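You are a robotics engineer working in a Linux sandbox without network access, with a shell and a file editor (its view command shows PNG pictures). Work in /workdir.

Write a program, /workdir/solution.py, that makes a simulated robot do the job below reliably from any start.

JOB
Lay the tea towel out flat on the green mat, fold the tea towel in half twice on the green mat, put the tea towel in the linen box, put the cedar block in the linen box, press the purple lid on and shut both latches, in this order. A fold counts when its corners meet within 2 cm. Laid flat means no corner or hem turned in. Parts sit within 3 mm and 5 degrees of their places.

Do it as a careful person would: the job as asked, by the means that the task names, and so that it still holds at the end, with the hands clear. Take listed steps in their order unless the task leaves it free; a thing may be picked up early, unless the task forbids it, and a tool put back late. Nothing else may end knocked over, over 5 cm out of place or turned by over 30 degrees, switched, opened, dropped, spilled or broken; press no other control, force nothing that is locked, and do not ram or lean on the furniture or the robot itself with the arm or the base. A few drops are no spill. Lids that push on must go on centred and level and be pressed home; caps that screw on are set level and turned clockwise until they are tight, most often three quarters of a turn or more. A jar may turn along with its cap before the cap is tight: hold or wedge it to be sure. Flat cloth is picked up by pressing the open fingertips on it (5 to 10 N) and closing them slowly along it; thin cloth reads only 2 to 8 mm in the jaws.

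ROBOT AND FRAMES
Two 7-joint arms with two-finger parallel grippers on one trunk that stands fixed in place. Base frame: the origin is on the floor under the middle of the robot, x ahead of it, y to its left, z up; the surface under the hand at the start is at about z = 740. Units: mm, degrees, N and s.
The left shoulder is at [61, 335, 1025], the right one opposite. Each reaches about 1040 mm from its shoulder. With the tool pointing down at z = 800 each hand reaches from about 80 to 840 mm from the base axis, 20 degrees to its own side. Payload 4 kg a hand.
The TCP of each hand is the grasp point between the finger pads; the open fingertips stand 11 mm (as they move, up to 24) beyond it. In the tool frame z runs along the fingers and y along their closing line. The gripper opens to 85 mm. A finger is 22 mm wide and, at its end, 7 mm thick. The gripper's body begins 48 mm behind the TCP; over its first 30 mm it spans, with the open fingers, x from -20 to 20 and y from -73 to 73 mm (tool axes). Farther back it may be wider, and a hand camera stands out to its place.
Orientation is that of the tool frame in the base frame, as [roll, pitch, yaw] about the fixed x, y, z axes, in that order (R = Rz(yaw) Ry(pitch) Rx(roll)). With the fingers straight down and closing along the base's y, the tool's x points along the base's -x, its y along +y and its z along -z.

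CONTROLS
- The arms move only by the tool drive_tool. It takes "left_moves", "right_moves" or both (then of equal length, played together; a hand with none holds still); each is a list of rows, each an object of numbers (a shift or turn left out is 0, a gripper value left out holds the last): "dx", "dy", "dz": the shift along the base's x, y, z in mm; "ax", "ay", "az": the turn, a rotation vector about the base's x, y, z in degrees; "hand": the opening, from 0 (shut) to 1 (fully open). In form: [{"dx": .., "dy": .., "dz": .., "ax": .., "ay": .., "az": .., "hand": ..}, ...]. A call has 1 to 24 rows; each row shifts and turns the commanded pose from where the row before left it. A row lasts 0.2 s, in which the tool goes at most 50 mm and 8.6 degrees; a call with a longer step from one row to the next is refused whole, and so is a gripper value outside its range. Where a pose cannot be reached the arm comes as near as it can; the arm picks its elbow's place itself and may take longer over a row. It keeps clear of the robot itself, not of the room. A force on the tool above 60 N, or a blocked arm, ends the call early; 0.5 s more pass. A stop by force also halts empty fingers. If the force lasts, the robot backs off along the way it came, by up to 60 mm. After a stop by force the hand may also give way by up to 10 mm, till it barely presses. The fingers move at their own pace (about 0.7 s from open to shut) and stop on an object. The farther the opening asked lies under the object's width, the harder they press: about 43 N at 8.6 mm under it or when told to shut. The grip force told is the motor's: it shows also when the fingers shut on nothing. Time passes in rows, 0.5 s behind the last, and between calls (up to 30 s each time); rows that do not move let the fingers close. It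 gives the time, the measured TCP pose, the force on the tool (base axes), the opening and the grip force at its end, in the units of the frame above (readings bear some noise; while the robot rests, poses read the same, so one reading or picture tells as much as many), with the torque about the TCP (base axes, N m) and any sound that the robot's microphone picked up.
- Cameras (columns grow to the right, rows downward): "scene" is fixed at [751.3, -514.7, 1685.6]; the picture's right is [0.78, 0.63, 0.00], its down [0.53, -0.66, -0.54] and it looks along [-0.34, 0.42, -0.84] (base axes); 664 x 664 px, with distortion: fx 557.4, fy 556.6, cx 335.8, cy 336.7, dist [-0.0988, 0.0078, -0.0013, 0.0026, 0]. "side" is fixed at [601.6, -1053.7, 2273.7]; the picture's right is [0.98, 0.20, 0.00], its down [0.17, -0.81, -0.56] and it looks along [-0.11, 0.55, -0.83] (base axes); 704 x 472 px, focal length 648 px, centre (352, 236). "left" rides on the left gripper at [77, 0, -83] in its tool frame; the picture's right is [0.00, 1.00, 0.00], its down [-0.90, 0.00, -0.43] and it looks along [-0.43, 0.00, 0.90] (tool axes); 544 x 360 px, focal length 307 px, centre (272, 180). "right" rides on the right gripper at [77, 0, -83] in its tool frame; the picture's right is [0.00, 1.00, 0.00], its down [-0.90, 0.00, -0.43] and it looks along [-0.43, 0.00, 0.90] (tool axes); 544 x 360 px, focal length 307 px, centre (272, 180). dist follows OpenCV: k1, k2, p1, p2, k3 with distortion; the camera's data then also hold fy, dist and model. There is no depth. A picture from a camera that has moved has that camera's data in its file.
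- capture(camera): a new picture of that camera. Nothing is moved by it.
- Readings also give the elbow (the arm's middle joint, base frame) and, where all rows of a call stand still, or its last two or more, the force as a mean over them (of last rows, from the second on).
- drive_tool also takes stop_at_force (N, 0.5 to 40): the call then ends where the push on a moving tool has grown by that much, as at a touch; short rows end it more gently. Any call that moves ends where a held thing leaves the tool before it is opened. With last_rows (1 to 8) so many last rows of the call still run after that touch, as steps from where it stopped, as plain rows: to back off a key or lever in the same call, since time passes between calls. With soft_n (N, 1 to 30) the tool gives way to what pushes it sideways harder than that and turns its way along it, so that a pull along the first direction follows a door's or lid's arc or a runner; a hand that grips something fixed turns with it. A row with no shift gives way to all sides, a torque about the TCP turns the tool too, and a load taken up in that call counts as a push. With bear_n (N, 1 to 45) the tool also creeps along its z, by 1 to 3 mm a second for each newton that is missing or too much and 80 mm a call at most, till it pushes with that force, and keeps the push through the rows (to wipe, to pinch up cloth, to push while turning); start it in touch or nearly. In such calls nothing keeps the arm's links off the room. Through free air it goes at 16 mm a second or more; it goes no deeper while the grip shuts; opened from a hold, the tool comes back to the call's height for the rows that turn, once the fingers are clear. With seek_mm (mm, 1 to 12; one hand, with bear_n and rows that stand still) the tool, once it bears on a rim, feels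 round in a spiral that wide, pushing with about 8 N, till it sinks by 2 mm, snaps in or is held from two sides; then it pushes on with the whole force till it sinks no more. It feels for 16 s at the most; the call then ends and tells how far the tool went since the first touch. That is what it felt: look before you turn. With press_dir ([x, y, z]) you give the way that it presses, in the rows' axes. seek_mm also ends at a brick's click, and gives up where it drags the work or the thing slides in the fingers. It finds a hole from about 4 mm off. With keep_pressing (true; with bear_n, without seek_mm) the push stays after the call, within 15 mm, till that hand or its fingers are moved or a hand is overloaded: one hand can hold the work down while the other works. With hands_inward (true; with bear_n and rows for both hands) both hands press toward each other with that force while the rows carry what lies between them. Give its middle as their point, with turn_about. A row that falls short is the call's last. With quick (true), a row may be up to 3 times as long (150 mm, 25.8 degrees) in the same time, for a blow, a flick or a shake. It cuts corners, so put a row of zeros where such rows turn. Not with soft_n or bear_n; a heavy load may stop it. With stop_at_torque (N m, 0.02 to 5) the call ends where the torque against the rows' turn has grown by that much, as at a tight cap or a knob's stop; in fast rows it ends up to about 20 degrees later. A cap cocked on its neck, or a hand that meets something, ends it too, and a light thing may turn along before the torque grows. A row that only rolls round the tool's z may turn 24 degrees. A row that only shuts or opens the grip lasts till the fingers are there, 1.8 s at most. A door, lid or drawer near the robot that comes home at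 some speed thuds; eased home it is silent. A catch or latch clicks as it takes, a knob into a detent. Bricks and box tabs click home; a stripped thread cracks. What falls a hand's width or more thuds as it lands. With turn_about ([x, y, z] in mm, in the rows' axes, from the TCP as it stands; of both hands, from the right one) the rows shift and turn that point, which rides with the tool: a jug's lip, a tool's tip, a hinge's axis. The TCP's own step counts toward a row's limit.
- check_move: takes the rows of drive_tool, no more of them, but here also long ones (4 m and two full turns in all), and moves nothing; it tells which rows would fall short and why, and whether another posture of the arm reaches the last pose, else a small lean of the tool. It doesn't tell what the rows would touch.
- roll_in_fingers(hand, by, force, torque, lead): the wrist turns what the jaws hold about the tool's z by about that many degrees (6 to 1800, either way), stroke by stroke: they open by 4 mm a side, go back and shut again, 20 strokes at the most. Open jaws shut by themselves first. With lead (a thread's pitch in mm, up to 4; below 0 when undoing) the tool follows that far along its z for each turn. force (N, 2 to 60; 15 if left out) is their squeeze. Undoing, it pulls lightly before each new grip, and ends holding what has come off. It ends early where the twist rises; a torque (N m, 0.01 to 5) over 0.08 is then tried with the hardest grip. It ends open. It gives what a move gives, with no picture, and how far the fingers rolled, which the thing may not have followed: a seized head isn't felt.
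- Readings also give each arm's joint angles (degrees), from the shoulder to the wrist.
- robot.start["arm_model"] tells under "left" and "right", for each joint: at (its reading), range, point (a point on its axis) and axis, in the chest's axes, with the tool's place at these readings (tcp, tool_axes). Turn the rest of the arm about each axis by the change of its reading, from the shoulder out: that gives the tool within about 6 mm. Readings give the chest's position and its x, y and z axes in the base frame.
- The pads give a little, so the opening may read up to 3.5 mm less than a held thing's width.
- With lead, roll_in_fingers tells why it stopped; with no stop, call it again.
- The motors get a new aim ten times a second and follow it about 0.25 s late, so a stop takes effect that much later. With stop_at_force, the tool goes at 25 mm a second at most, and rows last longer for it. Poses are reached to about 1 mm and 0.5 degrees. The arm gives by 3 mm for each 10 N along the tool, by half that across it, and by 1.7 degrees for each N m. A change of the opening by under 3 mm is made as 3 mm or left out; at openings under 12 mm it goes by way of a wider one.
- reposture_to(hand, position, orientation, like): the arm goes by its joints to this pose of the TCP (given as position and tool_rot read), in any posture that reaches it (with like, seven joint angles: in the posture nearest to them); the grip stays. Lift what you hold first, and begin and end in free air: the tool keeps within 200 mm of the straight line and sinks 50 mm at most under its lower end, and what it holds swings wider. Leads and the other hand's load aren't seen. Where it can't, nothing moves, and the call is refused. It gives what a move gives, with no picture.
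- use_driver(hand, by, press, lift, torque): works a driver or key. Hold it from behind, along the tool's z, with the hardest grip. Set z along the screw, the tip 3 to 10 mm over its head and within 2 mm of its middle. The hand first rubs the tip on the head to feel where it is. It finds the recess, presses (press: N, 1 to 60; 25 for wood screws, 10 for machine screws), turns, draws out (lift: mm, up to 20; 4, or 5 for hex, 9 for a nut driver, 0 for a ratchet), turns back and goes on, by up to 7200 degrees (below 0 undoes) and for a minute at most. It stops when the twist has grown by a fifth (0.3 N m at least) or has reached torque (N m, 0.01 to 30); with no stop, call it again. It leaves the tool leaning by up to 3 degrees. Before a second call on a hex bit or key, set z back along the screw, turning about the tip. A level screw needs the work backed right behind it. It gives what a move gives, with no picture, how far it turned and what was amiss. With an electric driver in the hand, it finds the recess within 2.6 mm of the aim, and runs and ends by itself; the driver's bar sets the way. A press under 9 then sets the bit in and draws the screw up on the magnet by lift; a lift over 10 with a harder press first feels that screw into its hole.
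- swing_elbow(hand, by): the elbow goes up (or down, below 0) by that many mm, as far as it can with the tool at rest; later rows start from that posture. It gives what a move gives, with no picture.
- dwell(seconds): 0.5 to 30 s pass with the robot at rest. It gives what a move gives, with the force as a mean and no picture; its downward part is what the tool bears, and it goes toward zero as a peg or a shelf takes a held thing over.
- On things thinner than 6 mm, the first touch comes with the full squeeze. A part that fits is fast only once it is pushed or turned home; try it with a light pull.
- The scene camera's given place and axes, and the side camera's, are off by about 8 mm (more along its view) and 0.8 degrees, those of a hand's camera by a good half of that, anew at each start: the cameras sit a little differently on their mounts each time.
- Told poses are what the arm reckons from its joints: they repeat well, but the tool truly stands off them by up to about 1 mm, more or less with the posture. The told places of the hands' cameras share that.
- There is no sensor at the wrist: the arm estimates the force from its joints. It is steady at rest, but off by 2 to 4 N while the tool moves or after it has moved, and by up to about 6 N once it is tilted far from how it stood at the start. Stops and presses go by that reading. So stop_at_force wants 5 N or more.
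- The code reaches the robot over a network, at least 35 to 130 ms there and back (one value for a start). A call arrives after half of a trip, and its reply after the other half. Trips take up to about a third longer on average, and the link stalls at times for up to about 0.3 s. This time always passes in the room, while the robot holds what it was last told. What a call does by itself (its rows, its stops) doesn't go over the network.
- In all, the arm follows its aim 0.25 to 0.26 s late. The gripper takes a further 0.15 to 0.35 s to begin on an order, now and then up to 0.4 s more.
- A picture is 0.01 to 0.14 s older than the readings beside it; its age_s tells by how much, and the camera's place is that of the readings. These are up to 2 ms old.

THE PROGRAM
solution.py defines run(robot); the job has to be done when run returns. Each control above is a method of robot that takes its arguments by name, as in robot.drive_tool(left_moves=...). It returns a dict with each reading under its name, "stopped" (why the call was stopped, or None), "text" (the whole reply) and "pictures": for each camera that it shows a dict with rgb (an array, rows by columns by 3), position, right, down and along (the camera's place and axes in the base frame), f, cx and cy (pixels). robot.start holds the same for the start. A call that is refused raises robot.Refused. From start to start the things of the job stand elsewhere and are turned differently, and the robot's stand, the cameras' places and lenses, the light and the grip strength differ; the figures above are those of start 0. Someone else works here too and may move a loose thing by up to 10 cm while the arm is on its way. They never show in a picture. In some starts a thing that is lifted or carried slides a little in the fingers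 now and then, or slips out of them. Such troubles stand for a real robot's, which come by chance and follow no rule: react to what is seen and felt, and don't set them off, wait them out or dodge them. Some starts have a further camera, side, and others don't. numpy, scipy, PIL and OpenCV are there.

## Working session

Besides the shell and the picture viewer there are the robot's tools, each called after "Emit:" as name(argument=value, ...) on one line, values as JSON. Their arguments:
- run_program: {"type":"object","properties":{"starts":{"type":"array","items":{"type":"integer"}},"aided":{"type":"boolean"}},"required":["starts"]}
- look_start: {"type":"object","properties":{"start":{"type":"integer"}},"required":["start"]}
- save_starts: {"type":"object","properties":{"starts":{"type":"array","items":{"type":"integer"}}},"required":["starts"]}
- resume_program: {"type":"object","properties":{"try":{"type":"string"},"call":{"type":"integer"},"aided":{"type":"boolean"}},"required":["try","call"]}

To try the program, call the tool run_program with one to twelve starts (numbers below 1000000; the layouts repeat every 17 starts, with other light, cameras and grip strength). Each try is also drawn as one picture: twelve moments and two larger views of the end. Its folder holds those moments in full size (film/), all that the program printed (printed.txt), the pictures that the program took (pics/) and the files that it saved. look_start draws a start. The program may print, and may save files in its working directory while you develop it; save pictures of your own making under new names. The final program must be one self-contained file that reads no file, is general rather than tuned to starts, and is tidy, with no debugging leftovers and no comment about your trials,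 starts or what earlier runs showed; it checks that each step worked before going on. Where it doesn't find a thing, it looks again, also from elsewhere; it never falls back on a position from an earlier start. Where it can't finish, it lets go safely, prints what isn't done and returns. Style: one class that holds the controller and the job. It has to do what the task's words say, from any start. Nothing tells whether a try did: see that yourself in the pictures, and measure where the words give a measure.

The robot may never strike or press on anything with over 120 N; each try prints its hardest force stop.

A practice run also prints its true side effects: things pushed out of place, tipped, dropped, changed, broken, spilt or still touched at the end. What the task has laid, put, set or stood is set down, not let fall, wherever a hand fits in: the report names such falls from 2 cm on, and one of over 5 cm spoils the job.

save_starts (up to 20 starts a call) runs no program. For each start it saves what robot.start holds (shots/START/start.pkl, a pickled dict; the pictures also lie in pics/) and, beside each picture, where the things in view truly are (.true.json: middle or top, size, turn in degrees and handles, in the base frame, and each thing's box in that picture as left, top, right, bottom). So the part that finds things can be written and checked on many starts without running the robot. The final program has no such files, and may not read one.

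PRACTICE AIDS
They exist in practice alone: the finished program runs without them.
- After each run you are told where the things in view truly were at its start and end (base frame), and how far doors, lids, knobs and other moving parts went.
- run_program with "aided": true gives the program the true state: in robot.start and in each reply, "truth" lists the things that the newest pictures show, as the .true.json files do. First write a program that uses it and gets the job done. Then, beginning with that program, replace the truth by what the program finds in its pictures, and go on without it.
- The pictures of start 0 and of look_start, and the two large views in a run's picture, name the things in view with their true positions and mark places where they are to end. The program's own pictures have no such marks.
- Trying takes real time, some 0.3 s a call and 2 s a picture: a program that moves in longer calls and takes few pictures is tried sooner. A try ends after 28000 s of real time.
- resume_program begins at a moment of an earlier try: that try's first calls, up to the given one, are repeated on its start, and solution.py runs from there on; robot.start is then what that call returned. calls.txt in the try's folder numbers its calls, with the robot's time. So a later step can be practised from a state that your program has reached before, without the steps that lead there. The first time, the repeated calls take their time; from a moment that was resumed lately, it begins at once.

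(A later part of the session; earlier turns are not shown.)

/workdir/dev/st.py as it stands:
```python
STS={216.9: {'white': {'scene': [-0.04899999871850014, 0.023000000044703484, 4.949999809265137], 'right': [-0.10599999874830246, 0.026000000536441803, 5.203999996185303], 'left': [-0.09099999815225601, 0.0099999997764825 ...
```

```bash
cd /workdir && for s in 3 22; do echo "== $s"; sed -n '/done put the cedar/,$p' runs/059_start$s/log.txt | grep -v ' cap ' | cut -c1-300; done; cat src/20_eyes.py | sed -n 1,140p
```

```text
== 3
[345s 1062r] STEP done put the cedar 
[354s 1077r] lid [390.0, 337.9, 751.7, 0.2, 0.8, 0.4]
[358s 1083r] handle [389.0, 338.7, 751.7, 0.1, 0.0, 0.0] [390.0, 337.9, 751.7, 0.2, 0.0, 0.0]
[363s 1090r] gripped L [390,338,774,180,0,0] z=774.1 F=[-0.4,-0.2,6.3] w=26.9 g=25 j=[4,32,8,128,-12,19,14] 
[367s 1098r] NOTE stopped in row 13 (left hand): the held thing left the tool; the commanded pose is now the measured one
[377s 1113r] lid [384.4, 92.1, 755.6, 0.2, 0.9, 1.0]
[395s 1139r] handle [384.2, 93.3, 755.6, -0.1, 0.0, 0.0] [384.4, 92.1, 755.6, 0.2, 0.0, 0.0]
[400s 1146r] gripped R [384,93,777,-180,0,0] z=777.1 F=[-0.1,-0.3,1.9] w=26.9 g=25 j=[49,47,-5,87,5,45,-56] 
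[410s 1167r] SOUND heard snap
[410s 1167r] lid down (0, 0) 0.4
[421s 1184r] lid [426.6, -367.8, 810.1, -0.2, 0.4, 0.5]
[429s 1195r] press R [427,-367,837,-181,0,0] z=837.1 F=[-7.3,-0.3,32.8] w=0.0 g=15 j=[-8,26,-3,118,2,35,2] 
[430s 1197r] SHORT right [426.8, -367.3, 917.1, -180.5, 0.3, -0.1] err [-1.1, -0.7, -14.4, -0.1, -0.1, 0.1] [-9, 18, -4, 113, 1, 47, 3] [425.7, -368.0, 902.7, -180.6, 0.2, -0.0]
[430s 1197r] TEXT ["right joints allow a turn about the tool's z of: [260.0, -240.0]"]
[430s 1197r] STEP done press the lid 
[433s 1203r] latches 161.0 162.0 [0.0, 0.0]
[433s 1204r] x lid [427.0, -368.0, 807.0] 180.0 0 box [427.0, -368.0, 775.0] 180.0 latches 118.4 118.4
[458s 1246r] risen R [585,-374,831,-180,1,6] z=831.4 F=[8.1,-1.7,-4.3] w=0.0 g=20 j=[-11,42,-5,86,-2,51,9] 
[460s 1250r] pushed R [582,-375,833,-180,1,6] z=832.8 F=[12.5,-3.1,-1.0] w=0.0 g=15 j=[-11,41,-5,87,-2,50,9] 
[478s 1287r] risen R [270,-380,827,-180,0,30] z=827.3 F=[-7.6,-1.9,-0.7] w=0.0 g=16 j=[-49,28,-7,133,-27,42,67] 
[480s 1293r] pushed R [272,-381,827,-180,0,30] z=827.4 F=[-13.2,-4.8,-0.9] w=0.0 g=15 j=[-49,29,-7,133,-27,42,66] 
[483s 1299r] SHORT left [467.0, -316.6, 898.8, 256.8, 8.8, -12.8] err [-6.0, 4.9, -26.7, 0.1, -1.3, 1.3] [68, 64, 39, 37, -38, 71, -121] [461.0, -311.7, 872.1, 256.8, 7.5, -11.6]
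[483s 1299r] TEXT ["left joints allow a turn about the tool's z of: [320.0, -60.0]"]
[488s 1307r] latches 145.0 146.0 [0.0, 0.0]
[488s 1308r] x lid [425.0, -367.0, 807.0] 178.0 0 box [425.0, -367.0, 775.0] 178.0 latches -0.0 -0.0
[488s 1308r] STEP done shut both latc
[492s 1313r] x lid [425.0, -367.0, 807.0] 178.0 0 box [425.0, -367.0, 775.0] 178.0 latches -0.0 -0.0
== 22
[407s 1269r] STEP done put the cedar 
[415s 1283r] lid [491.3, 386.3, 749.6, -0.0, -0.1, -0.9]
[419s 1287r] handle [488.1, 386.8, 749.6, -0.0, 0.0, 0.0] [491.3, 386.3, 749.6, -0.0, -0.0, -0.0]
[424s 1293r] gripped L [489,386,773,180,0,0] z=773.4 F=[-0.7,0.0,4.6] w=27.0 g=21 j=[6,40,20,109,-23,34,29] 
[433s 1305r] lid down (0, 0) -0.2
[442s 1316r] lid [483.2, 36.8, 753.9, 0.1, 0.8, 0.2]
[457s 1333r] handle [481.2, 39.6, 753.9, -0.4, 0.0, 0.0] [483.2, 36.8, 753.9, 0.1, 0.0, 0.0]
[462s 1337r] gripped R [481,40,777,-181,0,0] z=776.7 F=[0.2,-0.9,5.5] w=27.0 g=21 j=[54,51,24,81,-24,51,-23] 
[471s 1352r] SOUND heard snap
[471s 1352r] lid down (0, 0) 0.0
[480s 1366r] lid [525.1, -318.8, 808.6, -0.3, 0.8, 0.3]
[487s 1375r] press R [527,-319,837,-180,0,0] z=836.9 F=[-6.6,0.6,32.4] w=0.0 g=12 j=[18,37,26,100,-21,47,18] 
[488s 1377r] SHORT right [526.6, -318.7, 916.9, -180.2, 0.3, 0.1] err [-1.0, 0.1, -14.9, 0.1, -0.2, -0.2] [20, 31, 29, 96, -17, 57, 14] [525.6, -318.6, 902.0, -180.1, 0.1, -0.1]
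[488s 1377r] TEXT ["right joints allow a turn about the tool's z of: [230.0, -230.0]"]
[488s 1377r] STEP done press the lid 
[491s 1382r] latches 164.0 162.0 [0.0, -33.0]
[491s 1383r] x lid [527.0, -318.0, 807.0] -180.0 0 box [527.0, -318.0, 775.0] -180.0 latches 118.5 118.4
[516s 1416r] risen R [684,-359,828,-180,1,6] z=828.4 F=[9.4,-1.6,1.3] w=0.0 g=11 j=[4,54,22,62,-26,67,20] 
[518s 1419r] pushed R [680,-361,829,-180,1,5] z=829.2 F=[11.4,-5.6,0.5] w=0.0 g=11 j=[4,54,22,64,-26,66,20] 
[536s 1458r] risen R [367,-322,829,-180,-1,6] z=829.4 F=[-8.4,-0.4,2.3] w=0.0 g=12 j=[12,23,21,129,-26,33,31] 
[537s 1461r] pushed R [372,-322,829,-180,-1,6] z=829.3 F=[-10.8,-0.9,0.4] w=0.0 g=11 j=[12,23,22,128,-26,34,30] 
[540s 1468r] SHORT left [564.3, -265.9, 897.4, 264.9, 13.5, -14.8] err [-7.4, 4.5, -27.2, -0.0, -1.6, 1.3] [61, 64, 41, 41, -41, 65, -119] [556.9, -261.4, 870.2, 264.8, 11.8, -13.5]
[540s 1468r] TEXT ["left joints allow a turn about the tool's z of: [320.0, -60.0]"]
[546s 1476r] latches 146.0 146.0 [-1.1, -33.0]
[546s 1477r] x lid [524.0, -316.0, 807.0] 178.0 0 box [524.0, -316.0, 775.0] 178.0 latches -0.0 -0.0
[546s 1477r] STEP done shut both latc
[550s 1483r] x lid [524.0, -316.0, 807.0] 178.0 0 box [524.0, -316.0, 775.0] 178.0 latches -0.0 -0.0
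    # ---------------------------------------------------------------- eyes

    def view_pose(self, hand, point, height, yaw, tilt=0.0):
        """The pose from which the hand's camera, `height` above the point, sees it clear of the fingers."""
        lean = toward(yaw) * (tilt - CAMERA_DIP)
        back = toward(yaw) * height * math.tan(math.radians(10 - tilt))
        camera = np.asarray(point, float) + np.r_[back, height]
        return self.aim(hand, camera - tool_axes(yaw, lean) @ CAMERA_AT, yaw, lean)

    def shoot(self, camera):
        self.last_picture = self.develop(camera, self.robot.capture(camera=camera)['pictures'][camera])
        return self.last_picture

    def develop(self, camera, picture):
        """Adds the tone to a picture, and the mask of the pixels that the fingers leave free."""
        log = np.log(cv2.GaussianBlur(picture['rgb'].astype(np.float32), (0, 0), 0.7) + 4)
        tone = np.dstack([log[..., 0] - log[..., 2], log[..., 1] - (log[..., 0] + log[..., 2]) / 2, log.mean(2)])
        picture = dict(picture, camera=camera, tone=tone, free=np.ones(tone.shape[:2], np.uint8))
        if camera in SIDE:
            pose, half = self.pose(camera), self.opening(camera) / 2
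            axes = tool_axes(pose[3], pose[4:])
            for side in (-1, 1):
                for block in ([(14, -4, 13, finger_length(2 * half) + 2), (15, -4, 16, -20)], [(22, -2, 24, -12), (22, -half, 72 - half, -50)]):
                    corners = [[x, side * (half + y), z] for reach, *ys, z in block for x in (-reach, reach) for y in ys]
                    outline = self.project(picture, pose[:3] + np.array(corners) @ axes.T)
                    cv2.fillConvexPoly(picture['free'], cv2.convexHull(outline.astype(np.int32)), 0)
        if camera not in self.white:
            pale = tone[(np.abs(tone[..., 0]) < 0.25) & (np.abs(tone[..., 1]) < 0.1) & (tone[..., 2] > 4)]
            self.white[camera] = np.median(pale, 0) if len(pale) > 500 else np.array([0, 0, 4.7])
        return picture

    def camera_frame(self, picture):
        """The camera's place and axes, set right by the measured error of its mount."""
        axes = np.column_stack([picture['right'], picture['down'], picture['along']])
        error = self.mount_error.get(picture['camera'], np.zeros(6))
        return picture['position'] + axes @ error[:3], axes @ Rotation.from_rotvec(error[3:], degrees=True).as_matrix()

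    @staticmethod
    def lens(picture):
        matrix = np.array([[picture['f'], 0, picture['cx'] - 0.5],
                           [0, picture.get('fy', picture['f']), picture['cy'] - 0.5], [0, 0, 1]])
        return matrix, np.array(picture.get('dist', np.zeros(5)), float)

    def project(self, picture, points):
        place, axes = self.camera_frame(picture)
        seen = (np.reshape(points, (-1, 3)) - place) @ axes
        x, y = np.clip(seen[:, :2] / np.maximum(seen[:, 2:], 1e-3), -1.5, 1.5).T
        matrix, (k1, k2, p1, p2, k3) = self.lens(picture)
        r2 = x * x + y * y
        gain = 1 + r2 * (k1 + r2 * (k2 + r2 * k3))
        bent = np.column_stack([x * gain + 2 * p1 * x * y + p2 * (r2 + 2 * x * x),
                                y * gain + p1 * (r2 + 2 * y * y) + 2 * p2 * x * y])
        return bent * np.diag(matrix)[:2] + matrix[:2, 2]

    def rays(self, picture, pixels):
        flat = cv2.undistortPoints(np.reshape(pixels, (-1, 1, 2)).astype(float), *self.lens(picture))[:, 0]
        return np.column_stack([flat, np.ones(len(flat))]) @ self.camera_frame(picture)[1].T

    def on_plane(self, picture, pixels, z):
        """Where the rays of the pixels meet the level plane at z."""
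        place, rays = self.camera_frame(picture)[0], self.rays(picture, pixels)
        return (place + rays * ((z - place[2]) / rays[:, 2:]))[:, :2]

    def sample(self, picture, xy, z):
        """The tone at points (an array of rows by columns by 2) of a level plane, and which of them are in view."""
        pixels = self.project(picture, np.dstack([xy, np.full(xy.shape[:2], z)]))
        pixels = pixels.reshape(xy.shape).astype(np.float32)
        tone = cv2.remap(picture['tone'], pixels, None, cv2.INTER_LINEAR, borderMode=cv2.BORDER_REPLICATE)
        seen = cv2.remap(picture['free'], pixels, None, cv2.INTER_NEAREST) > 0
        return tone - self.white[picture['camera']], seen

    @staticmethod
    def grid(middle, half, pitch=1.0):
        """Points of the plane round the middle; the first index runs along x, the second along y."""
        xs, ys = (m + np.arange(-h, h + pitch / 2, pitch) for m, h in zip(middle, half))
        return np.dstack(np.meshgrid(xs, ys, indexing='ij'))

    @staticmethod
    def shows(kind, tone):
        """Which points have the colour of that kind of thing."""
        warm, green, bright = np.moveaxis(tone, -1, 0)
        if kind == 'mat':
            return (green > 0.14) & (warm < 0) & (warm > -0.45)
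        if kind == 'stripe':
            return (warm < -0.4) & (np.abs(green) < 0.15) & (bright > -1.9)
        if kind == 'linen':
            return (warm > 0.04) & (warm < 0.25) & (np.abs(green) < 0.08) & (bright > -1.2)
        if kind == 'lid':
            return (green < -0.085) & (warm < -0.05) & (bright > -1.9)
        if kind == 'purple':
            return (green < -0.3) & (warm < -0.1)
        if kind == 'cedar':
            return (warm > 0.4) & (green < 0.05) & (green > -0.2) & (bright > -1.9)
        return (warm > 0.5) & (green > 0.3)

    @staticmethod
    def blobs(mask, clean=3):
        """The connected parts of a mask, largest first."""
        mask = cv2.morphologyEx(mask.astype(np.uint8), cv2.MORPH_OPEN, np.ones((clean, clean), np.uint8))
        count, labels, stats, _ = cv2.connectedComponentsWithStats(mask)
        return [labels == k for k in sorted(range(1, count), key=lambda k: -stats[k, cv2.CC_STAT_AREA])[:12]]

    @staticmethod
    def rectangle(points):
        """Middle, heading of the long side, and (long, short) size of the tightest rectangle round the points."""
        middle, size, angle = cv2.minAreaRect(points.astype(np.float32))
        return np.array(middle), wrap(angle + 90 * (size[1] > size[0]), 180), np.sort(size)[::-1]

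    def edge_pixels(self, picture, points, normals, z, channel, levels, reach):
        """Pixels on an edge near the points: going along the normals, a channel of the tone passes from
        about levels[0] to about levels[1]. Returns them with the indices of their points."""
        steps = np.arange(-reach - 5, reach + 5.1, 0.5)
        tone, seen = self.sample(picture, points[:, None] + normals[:, None] * steps[:, None], z)
        share = (tone[..., channel] - levels[0]) / (levels[1] - levels[0])
        found, kept = [], []
        for k in np.flatnonzero(seen.all(1)):
            jump = np.convolve(share[k], np.r_[np.ones(8), 0, -np.ones(8)] / 8, 'same')
            at = 10 + int(np.argmax(jump[10:-10]))
            inner, outer = tone[k, at - 10:at - 5], tone[k, at + 6:at + 11]
            if abs(share[k, at - 10:at - 5].mean()) > 0.35 or abs(share[k, at + 6:at + 11].mean() - 1) > 0.35:
                continue
            low, high = self.linear(inner).mean(0), self.linear(outer).mean(0)
            mix = (self.linear(tone[k, at - 6:at + 7]) - low) @ (high - low) / norm(high - low) ** 2
            found.append(points[k] + normals[k] * (steps[at] + 0.5 * (6.5 - np.clip(mix, 0, 1).sum())))
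            kept.append(k)
        found = np.reshape(found, (-1, 2))
        return self.project(picture, np.column_stack([found, np.full(len(found), z)])), np.array(kept, int)

    @staticmethod
    def linear(tone):
        """Red, green and blue of a tone."""
        return np.exp(tone @ np.array([[0.5, 0, -0.5], [-1 / 3, 2 / 3, -1 / 3], [1, 1, 1]]))
```

```bash
cd /workdir; grep -l swing_elbow dev/*.py src*/*.py; cat dev/mkst.py; cat dev/t_caps.py
```

```text
import sys; sys.path.insert(0,'/workdir/dev')
from off import *
# usage: mkst.py 040_start30:17 ...  -> dev/st.py (calibration by time) and the call numbers
out={}
for a in sys.argv[1:]:
    r,n=a.split(':'); c=pickle.load(open(f'runs/{r}/c{int(n):03d}.pkl','rb'))
    calls=[l for l in open(f'runs/{r}/calls.txt') if 'capture' in l]
    f=lambda v:np.round(v,3).tolist()
    out[float(c['last']['time_s'])]=dict(white={k:f(v) for k,v in c['white'].items()},mount_error={k:f(v) for k,v in c['mount_error'].items()},mat=f(c['mat']),mat_size=f(c['mat_size']),name=a)
    print(a,c['last']['time_s'],calls[int(n)-1][:60].strip())
open('dev/st.py','w').write('STS='+repr(out)+'\n')
import sys,re; sys.path.insert(0,'/workdir/dev')
from off import *
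# t_caps.py RUN size ncols start:cap ... : look_at_mat from above, other pictures raw
run=sys.argv[1]; size=int(sys.argv[2]); n=int(sys.argv[3]); ims=[]
for a in sys.argv[4:]:
  s,caps=a.split(':'); s=int(s); r=glob.glob(f'runs/{run}_start{s}')[0]; j=job(s)
  for i in map(int,caps.split(',')):
    c=pickle.load(open(f'{r}/c{i:03d}.pkl','rb')); p=dev(j,c); T=tr(c,'tea towel'); H=size*3//4
    if c['tag']=='look_at_mat':
        mid=np.array(j.mat[:2]); half=170
        xy=j.grid(mid,(half,half*4/3),half*2/H); im=draw(j,p,None,745,None,xy).copy()
        for k,q in enumerate(T['own_corners'] if T else []):
            u=((np.array(q[:2])-xy[0,0])/(half*2/H))[::-1].astype(int); cv2.circle(im,tuple(map(int,u)),2,(255,0,0),-1); cv2.putText(im,str(k),(int(u[0])+3,int(u[1])),0,.35,(255,255,0),1)
    elif c['cam'] in ('scene','side'):
        u,v=project(c,[np.add(T['centre'],[0,0,10]) if T else [j.mat[0],j.mat[1],800]])[0].astype(int); b=np.pad(c['rgb'],((200,200),(200,200),(0,0))); im=b[v+200-105:v+200+105,u+200-140:u+200+140]
    else: im=c['rgb'][:,32:512]
    im=cv2.resize(im,(size,H),interpolation=cv2.INTER_AREA if im.shape[1]>size else cv2.INTER_CUBIC)
    im=np.clip(im*(200/max(1,np.percentile(im,92))),0,255).astype(np.uint8); cv2.putText(im,f"{s}:{i} {c['tag']}",(3,14),0,.45,(255,255,0),1); ims.append(im)
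ims+=[ims[0]*0]*(-len(ims)%n)
save('v/a.png',sheet(ims,n))
```

```bash
cd /workdir && for s in 2 5 14; do echo "== $s"; sed -n '/STEP F1/,/RES2/p' runs/059_start$s/log.txt | cut -c1-300; done; for s in 3 7; do echo "== $s"; sed -n '/STEP F1/,/RES2/p' runs/059_start$s/log.txt | cut -c1-300; done
```

```text
== 2
[216s 673r] STEP F1 True
[219s 677r] cap 24 left look_at_mat [[305,110,757],[307,108,753],[581,108,748],[575,110,750]] 0.5 757.0
[219s 677r] RES1 [4.9, 6.6]
[219s 677r] CHECK [286.0, 202.0] 97.5
[224s 684r] cap 25 left look_close [[305,110,757],[307,108,753],[581,108,748],[575,110,750]] 0.5 757.0
[224s 684r] side left [583.6, 100.4] [581.6, 100.4]
[224s 685r] cap 26 right look_close [[305,110,757],[307,108,753],[581,108,748],[575,110,750]] 0.5 757.0
[224s 685r] side right [583.6, -50.6] [578.6, -45.6]
[232s 710r] swept L [546,100,769,90,-5,-1] z=769.4 F=[-0.2,4.5,8.1] w=8.4 g=30 j=[-1,63,-52,79,48,65,32] R [543,-46,769,-270,-5,1] z=769.3 F=[1.3,-3.9,8.3] w=3.2 g=34 j=[24,53,-8,75,3,55,-121] 
[234s 719r] cap 27 left layer_left [[308,108,755],[308,108,753],[518,100,798],[512,105,827]] 0.4 827.0
[234s 719r] covered left 0.1 100.0
[234s 720r] cap 28 right layer_left [[308,108,755],[308,108,753],[555,95,798],[512,105,827]] 0.4 827.0
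[234s 720r] covered right 0.0 100.0
[242s 766r] cap 29 scene sprung [[307,108,751],[306,109,750],[463,46,745],[307,115,752]] 0.3 775.0
[248s 797r] STEP F2 True
[253s 804r] cap 30 left look_at_mat [[306,108,750],[306,110,749],[445,49,762],[307,115,751]] 0.3 776.0
[253s 804r] RES2 [2.2, 153.4, 7.1, 152.4, 153.4]
== 5
[269s 743r] STEP F1 True
[271s 747r] cap 30 left look_at_mat [[631,111,749],[626,108,748],[380,100,763],[365,102,773]] 0.5 773.0
[271s 747r] RES1 [5.9, 18.1]
[271s 747r] CHECK [284.0, 202.4] 98.1
[276s 754r] cap 31 left look_close [[631,111,749],[626,108,748],[380,100,763],[365,102,773]] 0.5 773.0
[276s 754r] side left [637.1, 100.0] [632.1, 101.0]
[276s 755r] cap 32 right look_close [[631,111,749],[626,108,748],[380,100,763],[365,102,773]] 0.5 773.0
[276s 755r] side right [635.2, -51.4] [629.2, -50.3]
[283s 787r] swept L [598,100,769,89,-5,0] z=768.7 F=[4.8,-0.9,8.4] w=2.3 g=27 j=[8,60,-29,67,25,63,52] R [595,-50,769,-271,-5,0] z=768.9 F=[3.0,-0.2,9.9] w=6.2 g=8 j=[24,58,-5,63,1,61,-118] 
[285s 804r] cap 33 left layer_left [[555,108,798],[625,81,748],[382,95,763],[377,91,775]] 0.4 821.0
[285s 804r] covered left 3.4 100.0
[285s 805r] cap 34 right layer_left [[555,108,799],[625,81,749],[382,95,763],[377,91,775]] 0.4 821.0
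[285s 805r] covered right 7.0 100.0
[292s 859r] cap 35 scene sprung [[414,106,749],[550,10,749],[357,96,748],[362,101,752]] 0.3 782.0
[299s 891r] STEP F2 True
[303s 896r] cap 36 left look_at_mat [[427,97,749],[532,-13,750],[357,96,744],[361,102,750]] 0.3 792.0
[303s 897r] RES2 [152.1, 9.4, 66.2, 206.3, 206.3]
== 14
[271s 728r] STEP F1 True
[274s 734r] cap 31 left look_at_mat [[630,61,753],[625,60,746],[350,60,744],[357,61,756]] 0.5 758.0
[274s 735r] RES1 [8.7, 13.9]
[274s 735r] CHECK [285.0, 202.6] 98.0
[280s 742r] cap 32 left look_close [[630,61,753],[625,60,746],[350,60,744],[357,61,756]] 0.5 758.0
[280s 743r] side left [633.2, 50.1] [630.8, 52.7]
[280s 744r] cap 33 right look_close [[630,61,753],[625,60,746],[350,60,744],[357,61,756]] 0.5 758.0
[280s 744r] side right [629.8, -101.5] [627.8, -99.9]
[288s 793r] swept L [596,52,769,89,-5,-1] z=768.7 F=[4.1,-1.6,7.8] w=8.4 g=19 j=[10,64,-37,62,33,67,45] R [592,-96,768,-271,-5,0] z=768.4 F=[3.1,0.6,9.7] w=3.5 g=32 j=[20,56,-3,69,1,58,-114] 
[290s 816r] cap 34 left layer_left [[555,59,807],[617,9,745],[354,58,744],[365,58,756]] 0.4 820.0
[290s 816r] covered left 0.0 100.0
[290s 817r] cap 35 right layer_left [[555,59,807],[617,9,745],[354,58,744],[365,58,756]] 0.4 820.0
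[290s 817r] covered right 0.0 100.0
[298s 868r] cap 36 scene sprung [[353,62,754],[500,-18,757],[354,57,744],[361,59,753]] 0.3 777.0
[305s 895r] STEP F2 True
[309s 905r] cap 37 left look_at_mat [[345,59,744],[494,-25,762],[354,57,744],[361,60,752]] 0.3 771.0
[309s 905r] RES2 [172.0, 11.0, 17.9, 163.2, 172.0]
== 3
[219s 619r] STEP F1 True
[222s 623r] cap 25 left look_at_mat [[250,62,746],[255,60,744],[528,60,744],[525,59,746]] 0.5 755.0
[222s 624r] RES1 [5.7, 3.7]
[222s 624r] CHECK [282.1, 201.3] 98.9
[227s 629r] cap 26 left look_close [[250,62,746],[255,60,744],[528,60,744],[525,59,746]] 0.5 755.0
[227s 629r] side left [529.0, 52.0] [528.0, 53.0]
[227s 630r] cap 27 right look_close [[250,62,746],[255,60,744],[528,60,744],[525,59,746]] 0.5 755.0
[227s 630r] side right [529.6, -98.3] [530.1, -99.3]
[235s 654r] swept L [494,52,769,90,-5,0] z=769.2 F=[4.7,0.8,8.5] w=6.7 g=16 j=[10,55,-38,85,35,55,31] R [495,-99,769,-270,-5,0] z=768.7 F=[1.5,0.0,9.3] w=7.7 g=22 j=[37,47,18,92,-21,48,-99] 
[237s 664r] cap 28 left layer_left [[253,60,746],[255,59,744],[452,59,799],[453,59,804]] 0.4 818.0
[237s 664r] covered left 0.0 100.0
[237s 665r] cap 29 right layer_left [[253,60,746],[255,59,744],[452,59,799],[453,59,804]] 0.4 818.0
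[237s 665r] covered right 0.0 100.0
[244s 699r] cap 30 scene sprung [[253,60,746],[255,59,744],[264,56,761],[256,56,760]] 0.3 765.0
[251s 712r] STEP F2 True
[254s 716r] cap 31 left look_at_mat [[252,61,746],[255,59,744],[256,57,756],[253,57,755]] 0.3 760.0
[254s 717r] RES2 [4.1, 3.2, 9.9, 12.2, 12.2]
== 7
[200s 574r] STEP F1 True
[202s 579r] cap 25 left look_at_mat [[252,64,747],[254,62,744],[531,59,748],[525,63,749]] 0.5 757.0
[202s 579r] RES1 [4.1, 7.3]
[202s 579r] CHECK [286.0, 203.1] 98.1
[207s 584r] cap 26 left look_close [[252,64,747],[254,62,744],[531,59,748],[525,63,749]] 0.5 757.0
[207s 584r] side left [530.2, 55.1] [530.2, 54.1]
[207s 586r] cap 27 right look_close [[252,64,747],[254,62,744],[531,59,748],[525,63,749]] 0.5 757.0
[207s 586r] side right [530.8, -97.0] [530.3, -96.0]
[214s 609r] swept L [496,53,769,90,-5,0] z=769.3 F=[4.2,-0.4,9.8] w=3.4 g=32 j=[9,56,-39,85,35,56,31] R [496,-96,768,-270,-5,0] z=768.3 F=[3.7,0.0,9.2] w=5.7 g=22 j=[36,47,16,91,-20,48,-100] 
[216s 619r] cap 28 left layer_left [[258,65,748],[254,62,744],[454,60,801],[454,63,802]] 0.4 821.0
[216s 619r] covered left 0.7 100.0
[216s 619r] cap 29 right layer_left [[258,65,748],[254,62,744],[454,60,801],[454,63,802]] 0.4 821.0
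[216s 619r] covered right 0.0 100.0
[223s 647r] cap 30 scene sprung [[257,65,747],[254,62,744],[291,68,756],[254,64,756]] 0.3 765.0
[229s 666r] STEP F2 True
[234s 671r] cap 31 left look_at_mat [[257,65,747],[254,62,744],[263,69,757],[252,66,753]] 0.3 761.0
[234s 672r] RES2 [5.2, 12.1, 7.9, 17.3, 17.3]
```

```bash
cd /workdir && python3 dev/t_caps.py 059 400 4 2:24,27,28,29 5:30,33,34,35 14:31,34,35,36 3:25,28,29,30
```

```text
(no output)
```

View /workdir/v/a.png

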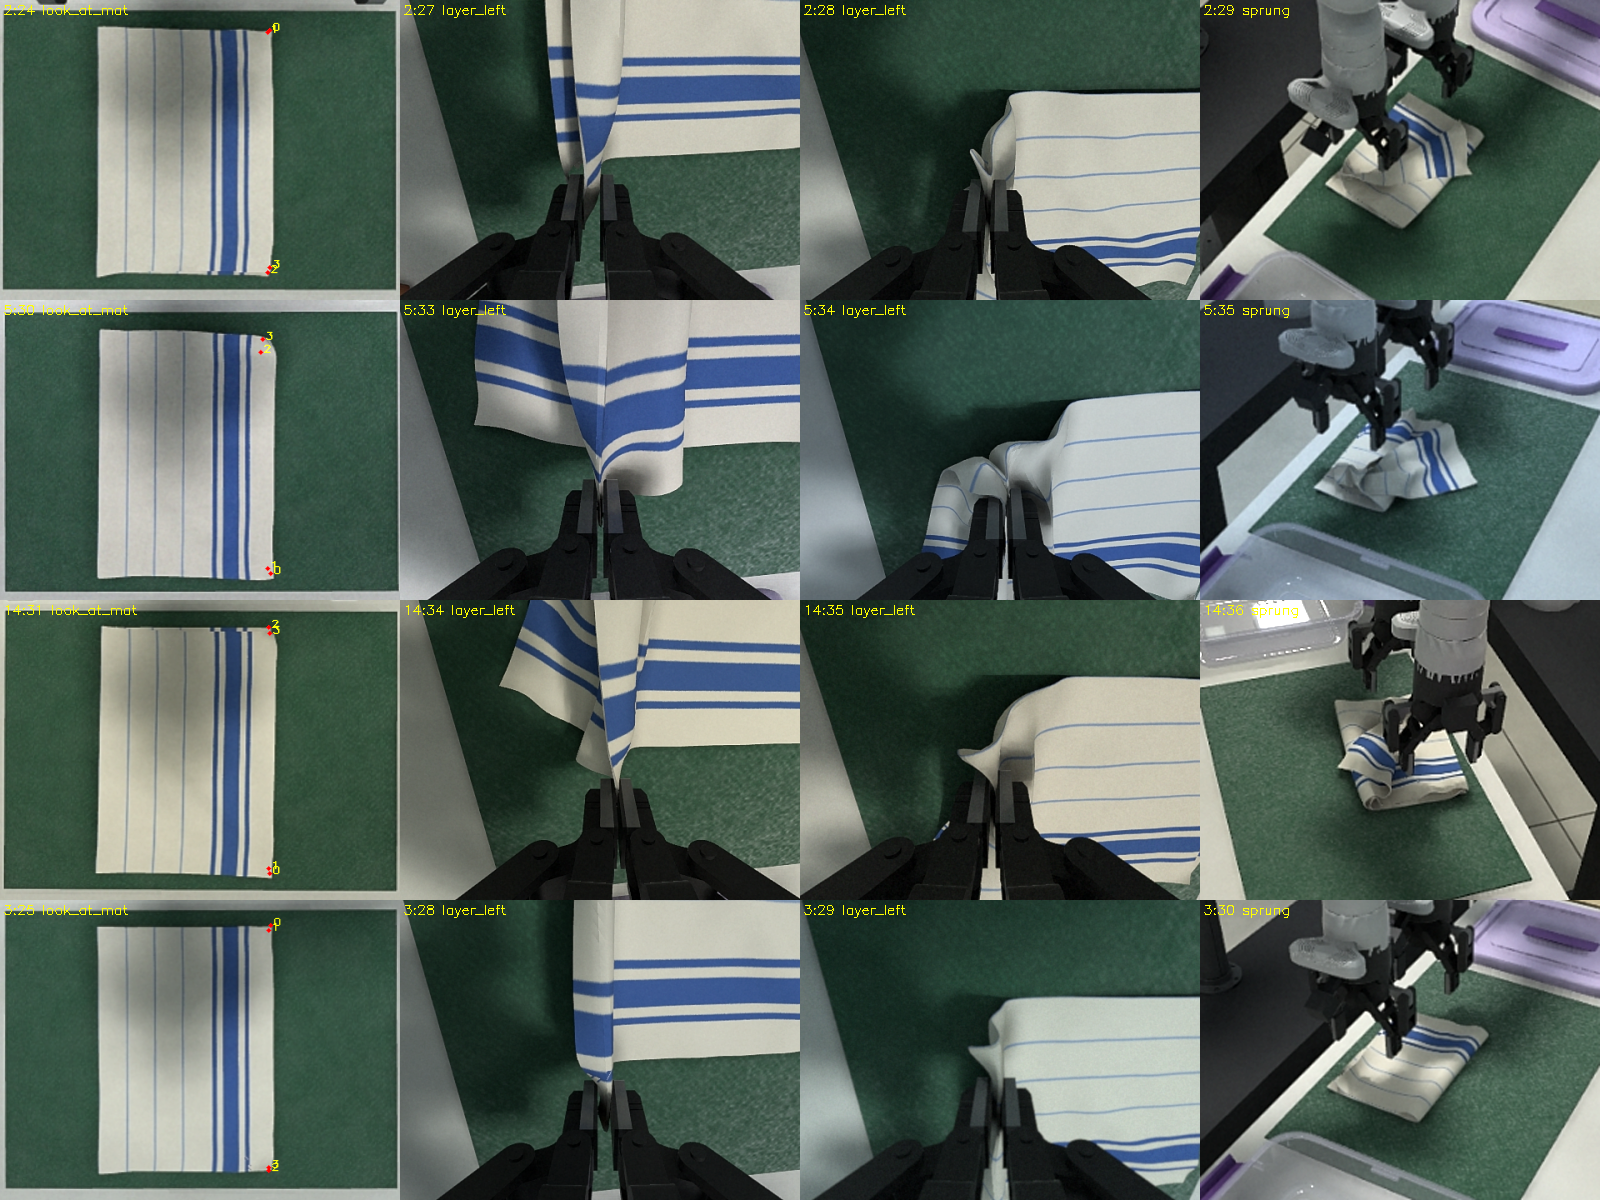

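```bash
cd /workdir; cat dev/t_g2.py
```

```text
import re,glob,sys,json,numpy as np
# fold 2: the two far corners before the sweep (bottom first), at the layer check, and the result
for run in sys.argv[1:]:
  for r in sorted(glob.glob(f'runs/{run}_*')):
    txt=open(r+'/log.txt').read()
    for part in txt.split('STEP F1 True')[1:]:
        if 'STEP F2' not in part: continue
        res=re.search(r'RES2 (\[.*?\])',part); part=part.split('STEP F2')[0]
        caps=[(int(i),t,np.array(json.loads(c))) for i,t,c in re.findall(r'cap (\d+) \w+ (\w+) (\[\[\S+) ',part)]
        c0=caps[0][2]; idx=np.argsort(-c0[:,0])[:2]; idx=idx[np.argsort(c0[idx,2])]
        sw=re.search(r'swept L (\[.*?\]) z=(\S+) F=(\S+) w=(\S+)',part); P=np.array(json.loads(sw.group(1)))
        ll=([c for c in caps if c[1]=='layer_left']+caps)[0]; o=np.r_[P[:2],744]
        print(run,r.split('start')[1],ll[0],'before',(c0[idx]-o).tolist(),'z',sw.group(2),'F',sw.group(3),'w',sw.group(4),'lifted',(ll[2][idx]-o).tolist(),res and res.group(1))
```

```bash
cd /workdir && for s in 1 3 7 8 12 22 33; do echo "== $s"; sed -n '/STEP F2/,/RES3/p' runs/059_start$s/log.txt | grep -E "look_at_mat|swept|scene (up|over|in) |layer_left|LAYER|lies_in|look_at |RES" | head -12 | sed -E 's/ j=\[[^]]*\]//g; s/^\[[0-9]+s [0-9]+r\] //' | cut -c1-200; done
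```

```text
== 1
cap 31 left look_at_mat [[301,112,746],[306,109,744],[295,103,752],[300,103,750]] 0.3 763.0
RES2 [6.2, 5.4, 9.9, 14.9, 14.9]
cap 32 right look_at [[301,112,746],[306,109,744],[295,103,752],[300,103,750]] 0.3 763.0
swept L [422,-51,774,182,-23,9] z=773.6 F=[0.0,-0.3,10.4] w=5.6 g=31 R [316,-51,770,-178,6,10] z=770.0 F=[2.5,-1.7,7.1] w=4.0 g=42 
cap 35 left layer_left [[302,113,746],[307,109,744],[298,106,751],[301,105,749]] 0.2 833.0
cap 36 right layer_left [[302,113,746],[307,109,744],[298,106,751],[301,105,749]] 0.2 834.0
cap 37 scene up [[308,45,825],[333,45,821],[290,53,856],[293,56,848]] 0.1 1031.0
cap 38 scene over [[303,-355,823],[304,-332,819],[297,-377,855],[295,-370,846]] 0.1 1030.0
cap 39 scene in [[385,-369,744],[384,-349,744],[408,-388,748],[399,-382,748]] 0.2 794.0
cap 40 right look_at [[397,-368,744],[395,-348,744],[422,-385,748],[413,-379,748]] 0.3 785.0
cap 41 right look_at [[397,-368,744],[395,-348,744],[422,-385,748],[413,-379,748]] 0.3 785.0
RES3 [20.1, 10.8, 19.8, 46.0, 46.0]
== 3
cap 31 left look_at_mat [[252,61,746],[255,59,744],[256,57,756],[253,57,755]] 0.3 760.0
RES2 [4.1, 3.2, 9.9, 12.2, 12.2]
cap 32 right look_at [[252,61,746],[255,59,744],[256,57,756],[253,57,755]] 0.3 760.0
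swept L [377,-101,771,181,-22,9] z=771.2 F=[0.2,-1.2,5.5] w=2.9 g=11 R [270,-102,771,-180,6,10] z=770.9 F=[0.8,-4.4,11.1] w=9.0 g=25 
cap 35 left layer_left [[250,61,746],[255,59,744],[259,58,756],[251,58,755]] 0.2 827.0
cap 36 right layer_left [[250,61,746],[255,59,744],[259,58,756],[251,58,755]] 0.2 827.0
cap 37 scene up [[229,-4,841],[255,-5,834],[254,17,845],[237,22,847]] 0.1 1025.0
cap 38 scene over [[267,-438,839],[266,-411,832],[246,-414,841],[244,-434,842]] 0.1 1026.0
cap 39 scene in [[354,-454,765],[350,-441,744],[348,-441,757],[354,-450,767]] 0.2 790.0
cap 40 right look_at [[354,-454,765],[350,-440,744],[348,-440,757],[354,-450,767]] 0.3 767.0
cap 41 right look_at [[354,-454,765],[350,-440,744],[348,-440,757],[354,-450,767]] 0.3 767.0
RES3 [25.6, 15.4, 4.5, 13.2, 25.6]
== 7
cap 31 left look_at_mat [[257,65,747],[254,62,744],[263,69,757],[252,66,753]] 0.3 761.0
RES2 [5.2, 12.1, 7.9, 17.3, 17.3]
cap 32 right look_at [[257,65,747],[254,62,744],[263,69,757],[252,66,753]] 0.3 761.0
swept L [364,-102,773,177,-21,11] z=772.6 F=[-3.8,-2.7,10.4] w=8.4 g=30 R [259,-96,770,-183,7,9] z=770.1 F=[3.6,-3.4,9.1] w=4.2 g=32 
cap 35 left layer_left [[256,64,746],[254,61,744],[260,66,753],[251,65,752]] 0.2 832.0
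cap 36 right layer_left [[256,64,746],[254,61,744],[260,66,754],[251,65,752]] 0.2 832.0
cap 37 scene up [[288,3,821],[299,-3,818],[269,17,842],[266,19,837]] 0.1 1029.0
cap 38 scene over [[251,-371,819],[256,-360,817],[236,-395,841],[235,-397,836]] 0.1 1028.0
cap 39 scene in [[332,-388,748],[332,-377,744],[345,-416,749],[344,-418,748]] 0.2 792.0
cap 40 right look_at [[336,-388,748],[336,-377,744],[349,-416,749],[348,-418,748]] 0.3 782.0
cap 41 right look_at [[336,-388,748],[336,-377,744],[349,-416,749],[348,-418,748]] 0.3 782.0
RES3 [11.7, 2.4, 32.3, 41.4, 42.9]
== 8
cap 31 left look_at_mat [[301,56,745],[304,59,744],[301,53,759],[302,55,758]] 0.3 761.0
RES2 [4.4, 2.4, 13.1, 16.4, 16.4]
cap 32 right look_at [[301,56,745],[304,59,744],[301,53,759],[302,55,758]] 0.3 761.0
swept L [421,-104,774,180,-22,9] z=773.9 F=[-1.6,-3.0,7.5] w=12.2 g=22 R [319,-99,771,-180,7,10] z=771.1 F=[1.9,-4.0,8.0] w=9.9 g=23 
cap 35 left layer_left [[300,57,745],[304,60,744],[305,56,760],[301,56,758]] 0.2 825.0
cap 36 right layer_left [[300,57,745],[304,60,744],[305,56,760],[301,56,758]] 0.2 825.0
cap 37 scene up [[285,-14,840],[324,-4,807],[286,10,851],[291,7,846]] 0.1 1022.0
cap 38 scene over [[314,-430,839],[308,-391,806],[292,-430,849],[297,-425,845]] 0.1 1022.0
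cap 39 scene in [[404,-453,753],[367,-410,744],[404,-451,760],[405,-452,757]] 0.2 786.0
cap 40 right look_at [[405,-451,753],[369,-409,744],[405,-450,760],[406,-451,757]] 0.3 764.0
cap 41 right look_at [[405,-451,753],[369,-409,744],[405,-450,760],[406,-451,757]] 0.3 764.0
RES3 [56.0, 3.3, 4.1, 56.9, 57.5]
== 12
cap 32 left look_at_mat [[254,112,749],[253,109,744],[255,102,754],[247,104,748]] 0.3 759.0
RES2 [5.9, 10.2, 10.7, 12.4, 12.4]
cap 33 right look_at [[254,112,749],[253,109,744],[255,102,754],[247,104,748]] 0.3 759.0
swept L [378,-50,771,181,-22,9] z=770.8 F=[-1.6,4.1,4.6] w=3.2 g=14 R [270,-50,771,-179,6,10] z=771.3 F=[0.8,-2.6,12.0] w=7.1 g=21 
cap 36 left layer_left [[253,113,750],[253,110,744],[250,96,761],[245,105,748]] 0.2 826.0
cap 37 right layer_left [[253,113,750],[253,110,744],[250,96,761],[245,105,748]] 0.2 826.0
cap 38 scene up [[248,45,821],[266,36,819],[237,56,862],[232,44,842]] 0.1 1024.0
cap 39 scene over [[250,-367,817],[260,-348,817],[235,-380,858],[244,-382,840]] 0.1 1023.0
cap 40 scene in [[325,-391,749],[325,-371,744],[360,-399,752],[345,-402,748]] 0.2 787.0
cap 41 right look_at [[326,-389,749],[327,-369,744],[360,-398,752],[346,-400,749]] 0.3 772.0
cap 42 right look_at [[326,-389,749],[327,-369,744],[360,-398,752],[346,-400,749]] 0.3 772.0
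RES3 [20.6, 14.5, 22.8, 44.7, 44.7]
== 22
cap 40 left look_at_mat [[356,110,748],[357,107,746],[361,108,760],[358,105,756]] 0.3 760.0
RES2 [3.7, 5.8, 9.6, 14.6, 14.6]
cap 41 right look_at [[356,110,748],[357,107,746],[361,108,760],[358,105,756]] 0.3 760.0
swept L [477,-52,772,180,-22,9] z=771.5 F=[0.1,-2.1,4.7] w=3.0 g=4 R [372,-53,770,-180,6,10] z=770.2 F=[-0.1,-1.7,8.0] w=6.1 g=11 
cap 44 left layer_left [[353,115,747],[355,112,745],[361,114,759],[355,109,755]] 0.2 834.0
cap 45 right layer_left [[353,115,747],[355,112,745],[361,114,759],[355,109,755]] 0.2 834.0
cap 46 scene up [[335,43,840],[375,49,819],[361,65,840],[341,64,848]] 0.1 1031.0
cap 47 scene over [[345,-389,843],[358,-344,819],[330,-364,841],[327,-378,850]] 0.1 1032.0
cap 48 scene in [[442,-403,753],[421,-365,748],[435,-379,762],[447,-400,759]] 0.2 794.0
cap 49 right look_at [[443,-403,753],[421,-365,748],[435,-379,762],[447,-400,759]] 0.3 769.0
cap 50 right look_at [[443,-403,753],[421,-365,748],[435,-379,762],[447,-400,759]] 0.3 769.0
RES3 [44.2, 24.4, 7.8, 24.2, 45.0]
== 33
cap 32 left look_at_mat [[303,110,746],[305,110,744],[301,113,755],[300,116,754]] 0.3 761.0
RES2 [2.8, 3.3, 10.4, 12.1, 12.7]
cap 33 right look_at [[303,110,746],[305,110,744],[301,113,755],[300,116,754]] 0.3 761.0
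swept L [411,-52,772,178,-22,10] z=771.6 F=[-3.3,-2.3,7.2] w=7.2 g=22 R [308,-51,770,-182,7,9] z=770.4 F=[-0.1,-4.0,8.5] w=6.4 g=20 
cap 36 left layer_left [[319,110,746],[322,110,744],[316,110,755],[316,114,754]] 0.2 824.0
cap 37 right layer_left [[319,110,746],[322,110,744],[316,110,755],[316,114,754]] 0.2 824.0
cap 38 scene up [[412,40,807],[465,46,806],[337,62,840],[371,64,818]] 0.1 1017.0
cap 39 scene over [[319,-229,791],[295,-182,803],[288,-336,839],[287,-306,812]] 0.1 1019.0
cap 40 scene in [[368,-264,752],[429,-221,813],[396,-357,747],[372,-322,753]] 0.2 834.0
cap 41 right look_at [[361,-261,751],[437,-236,774],[396,-359,749],[372,-324,753]] 0.3 822.0
cap 42 right look_at [[361,-261,751],[437,-236,774],[396,-359,749],[372,-324,753]] 0.3 822.0
cap 43 left look_at_mat [[361,-261,751],[437,-236,774],[396,-359,749],[372,-324,753]] 0.3 822.0
```

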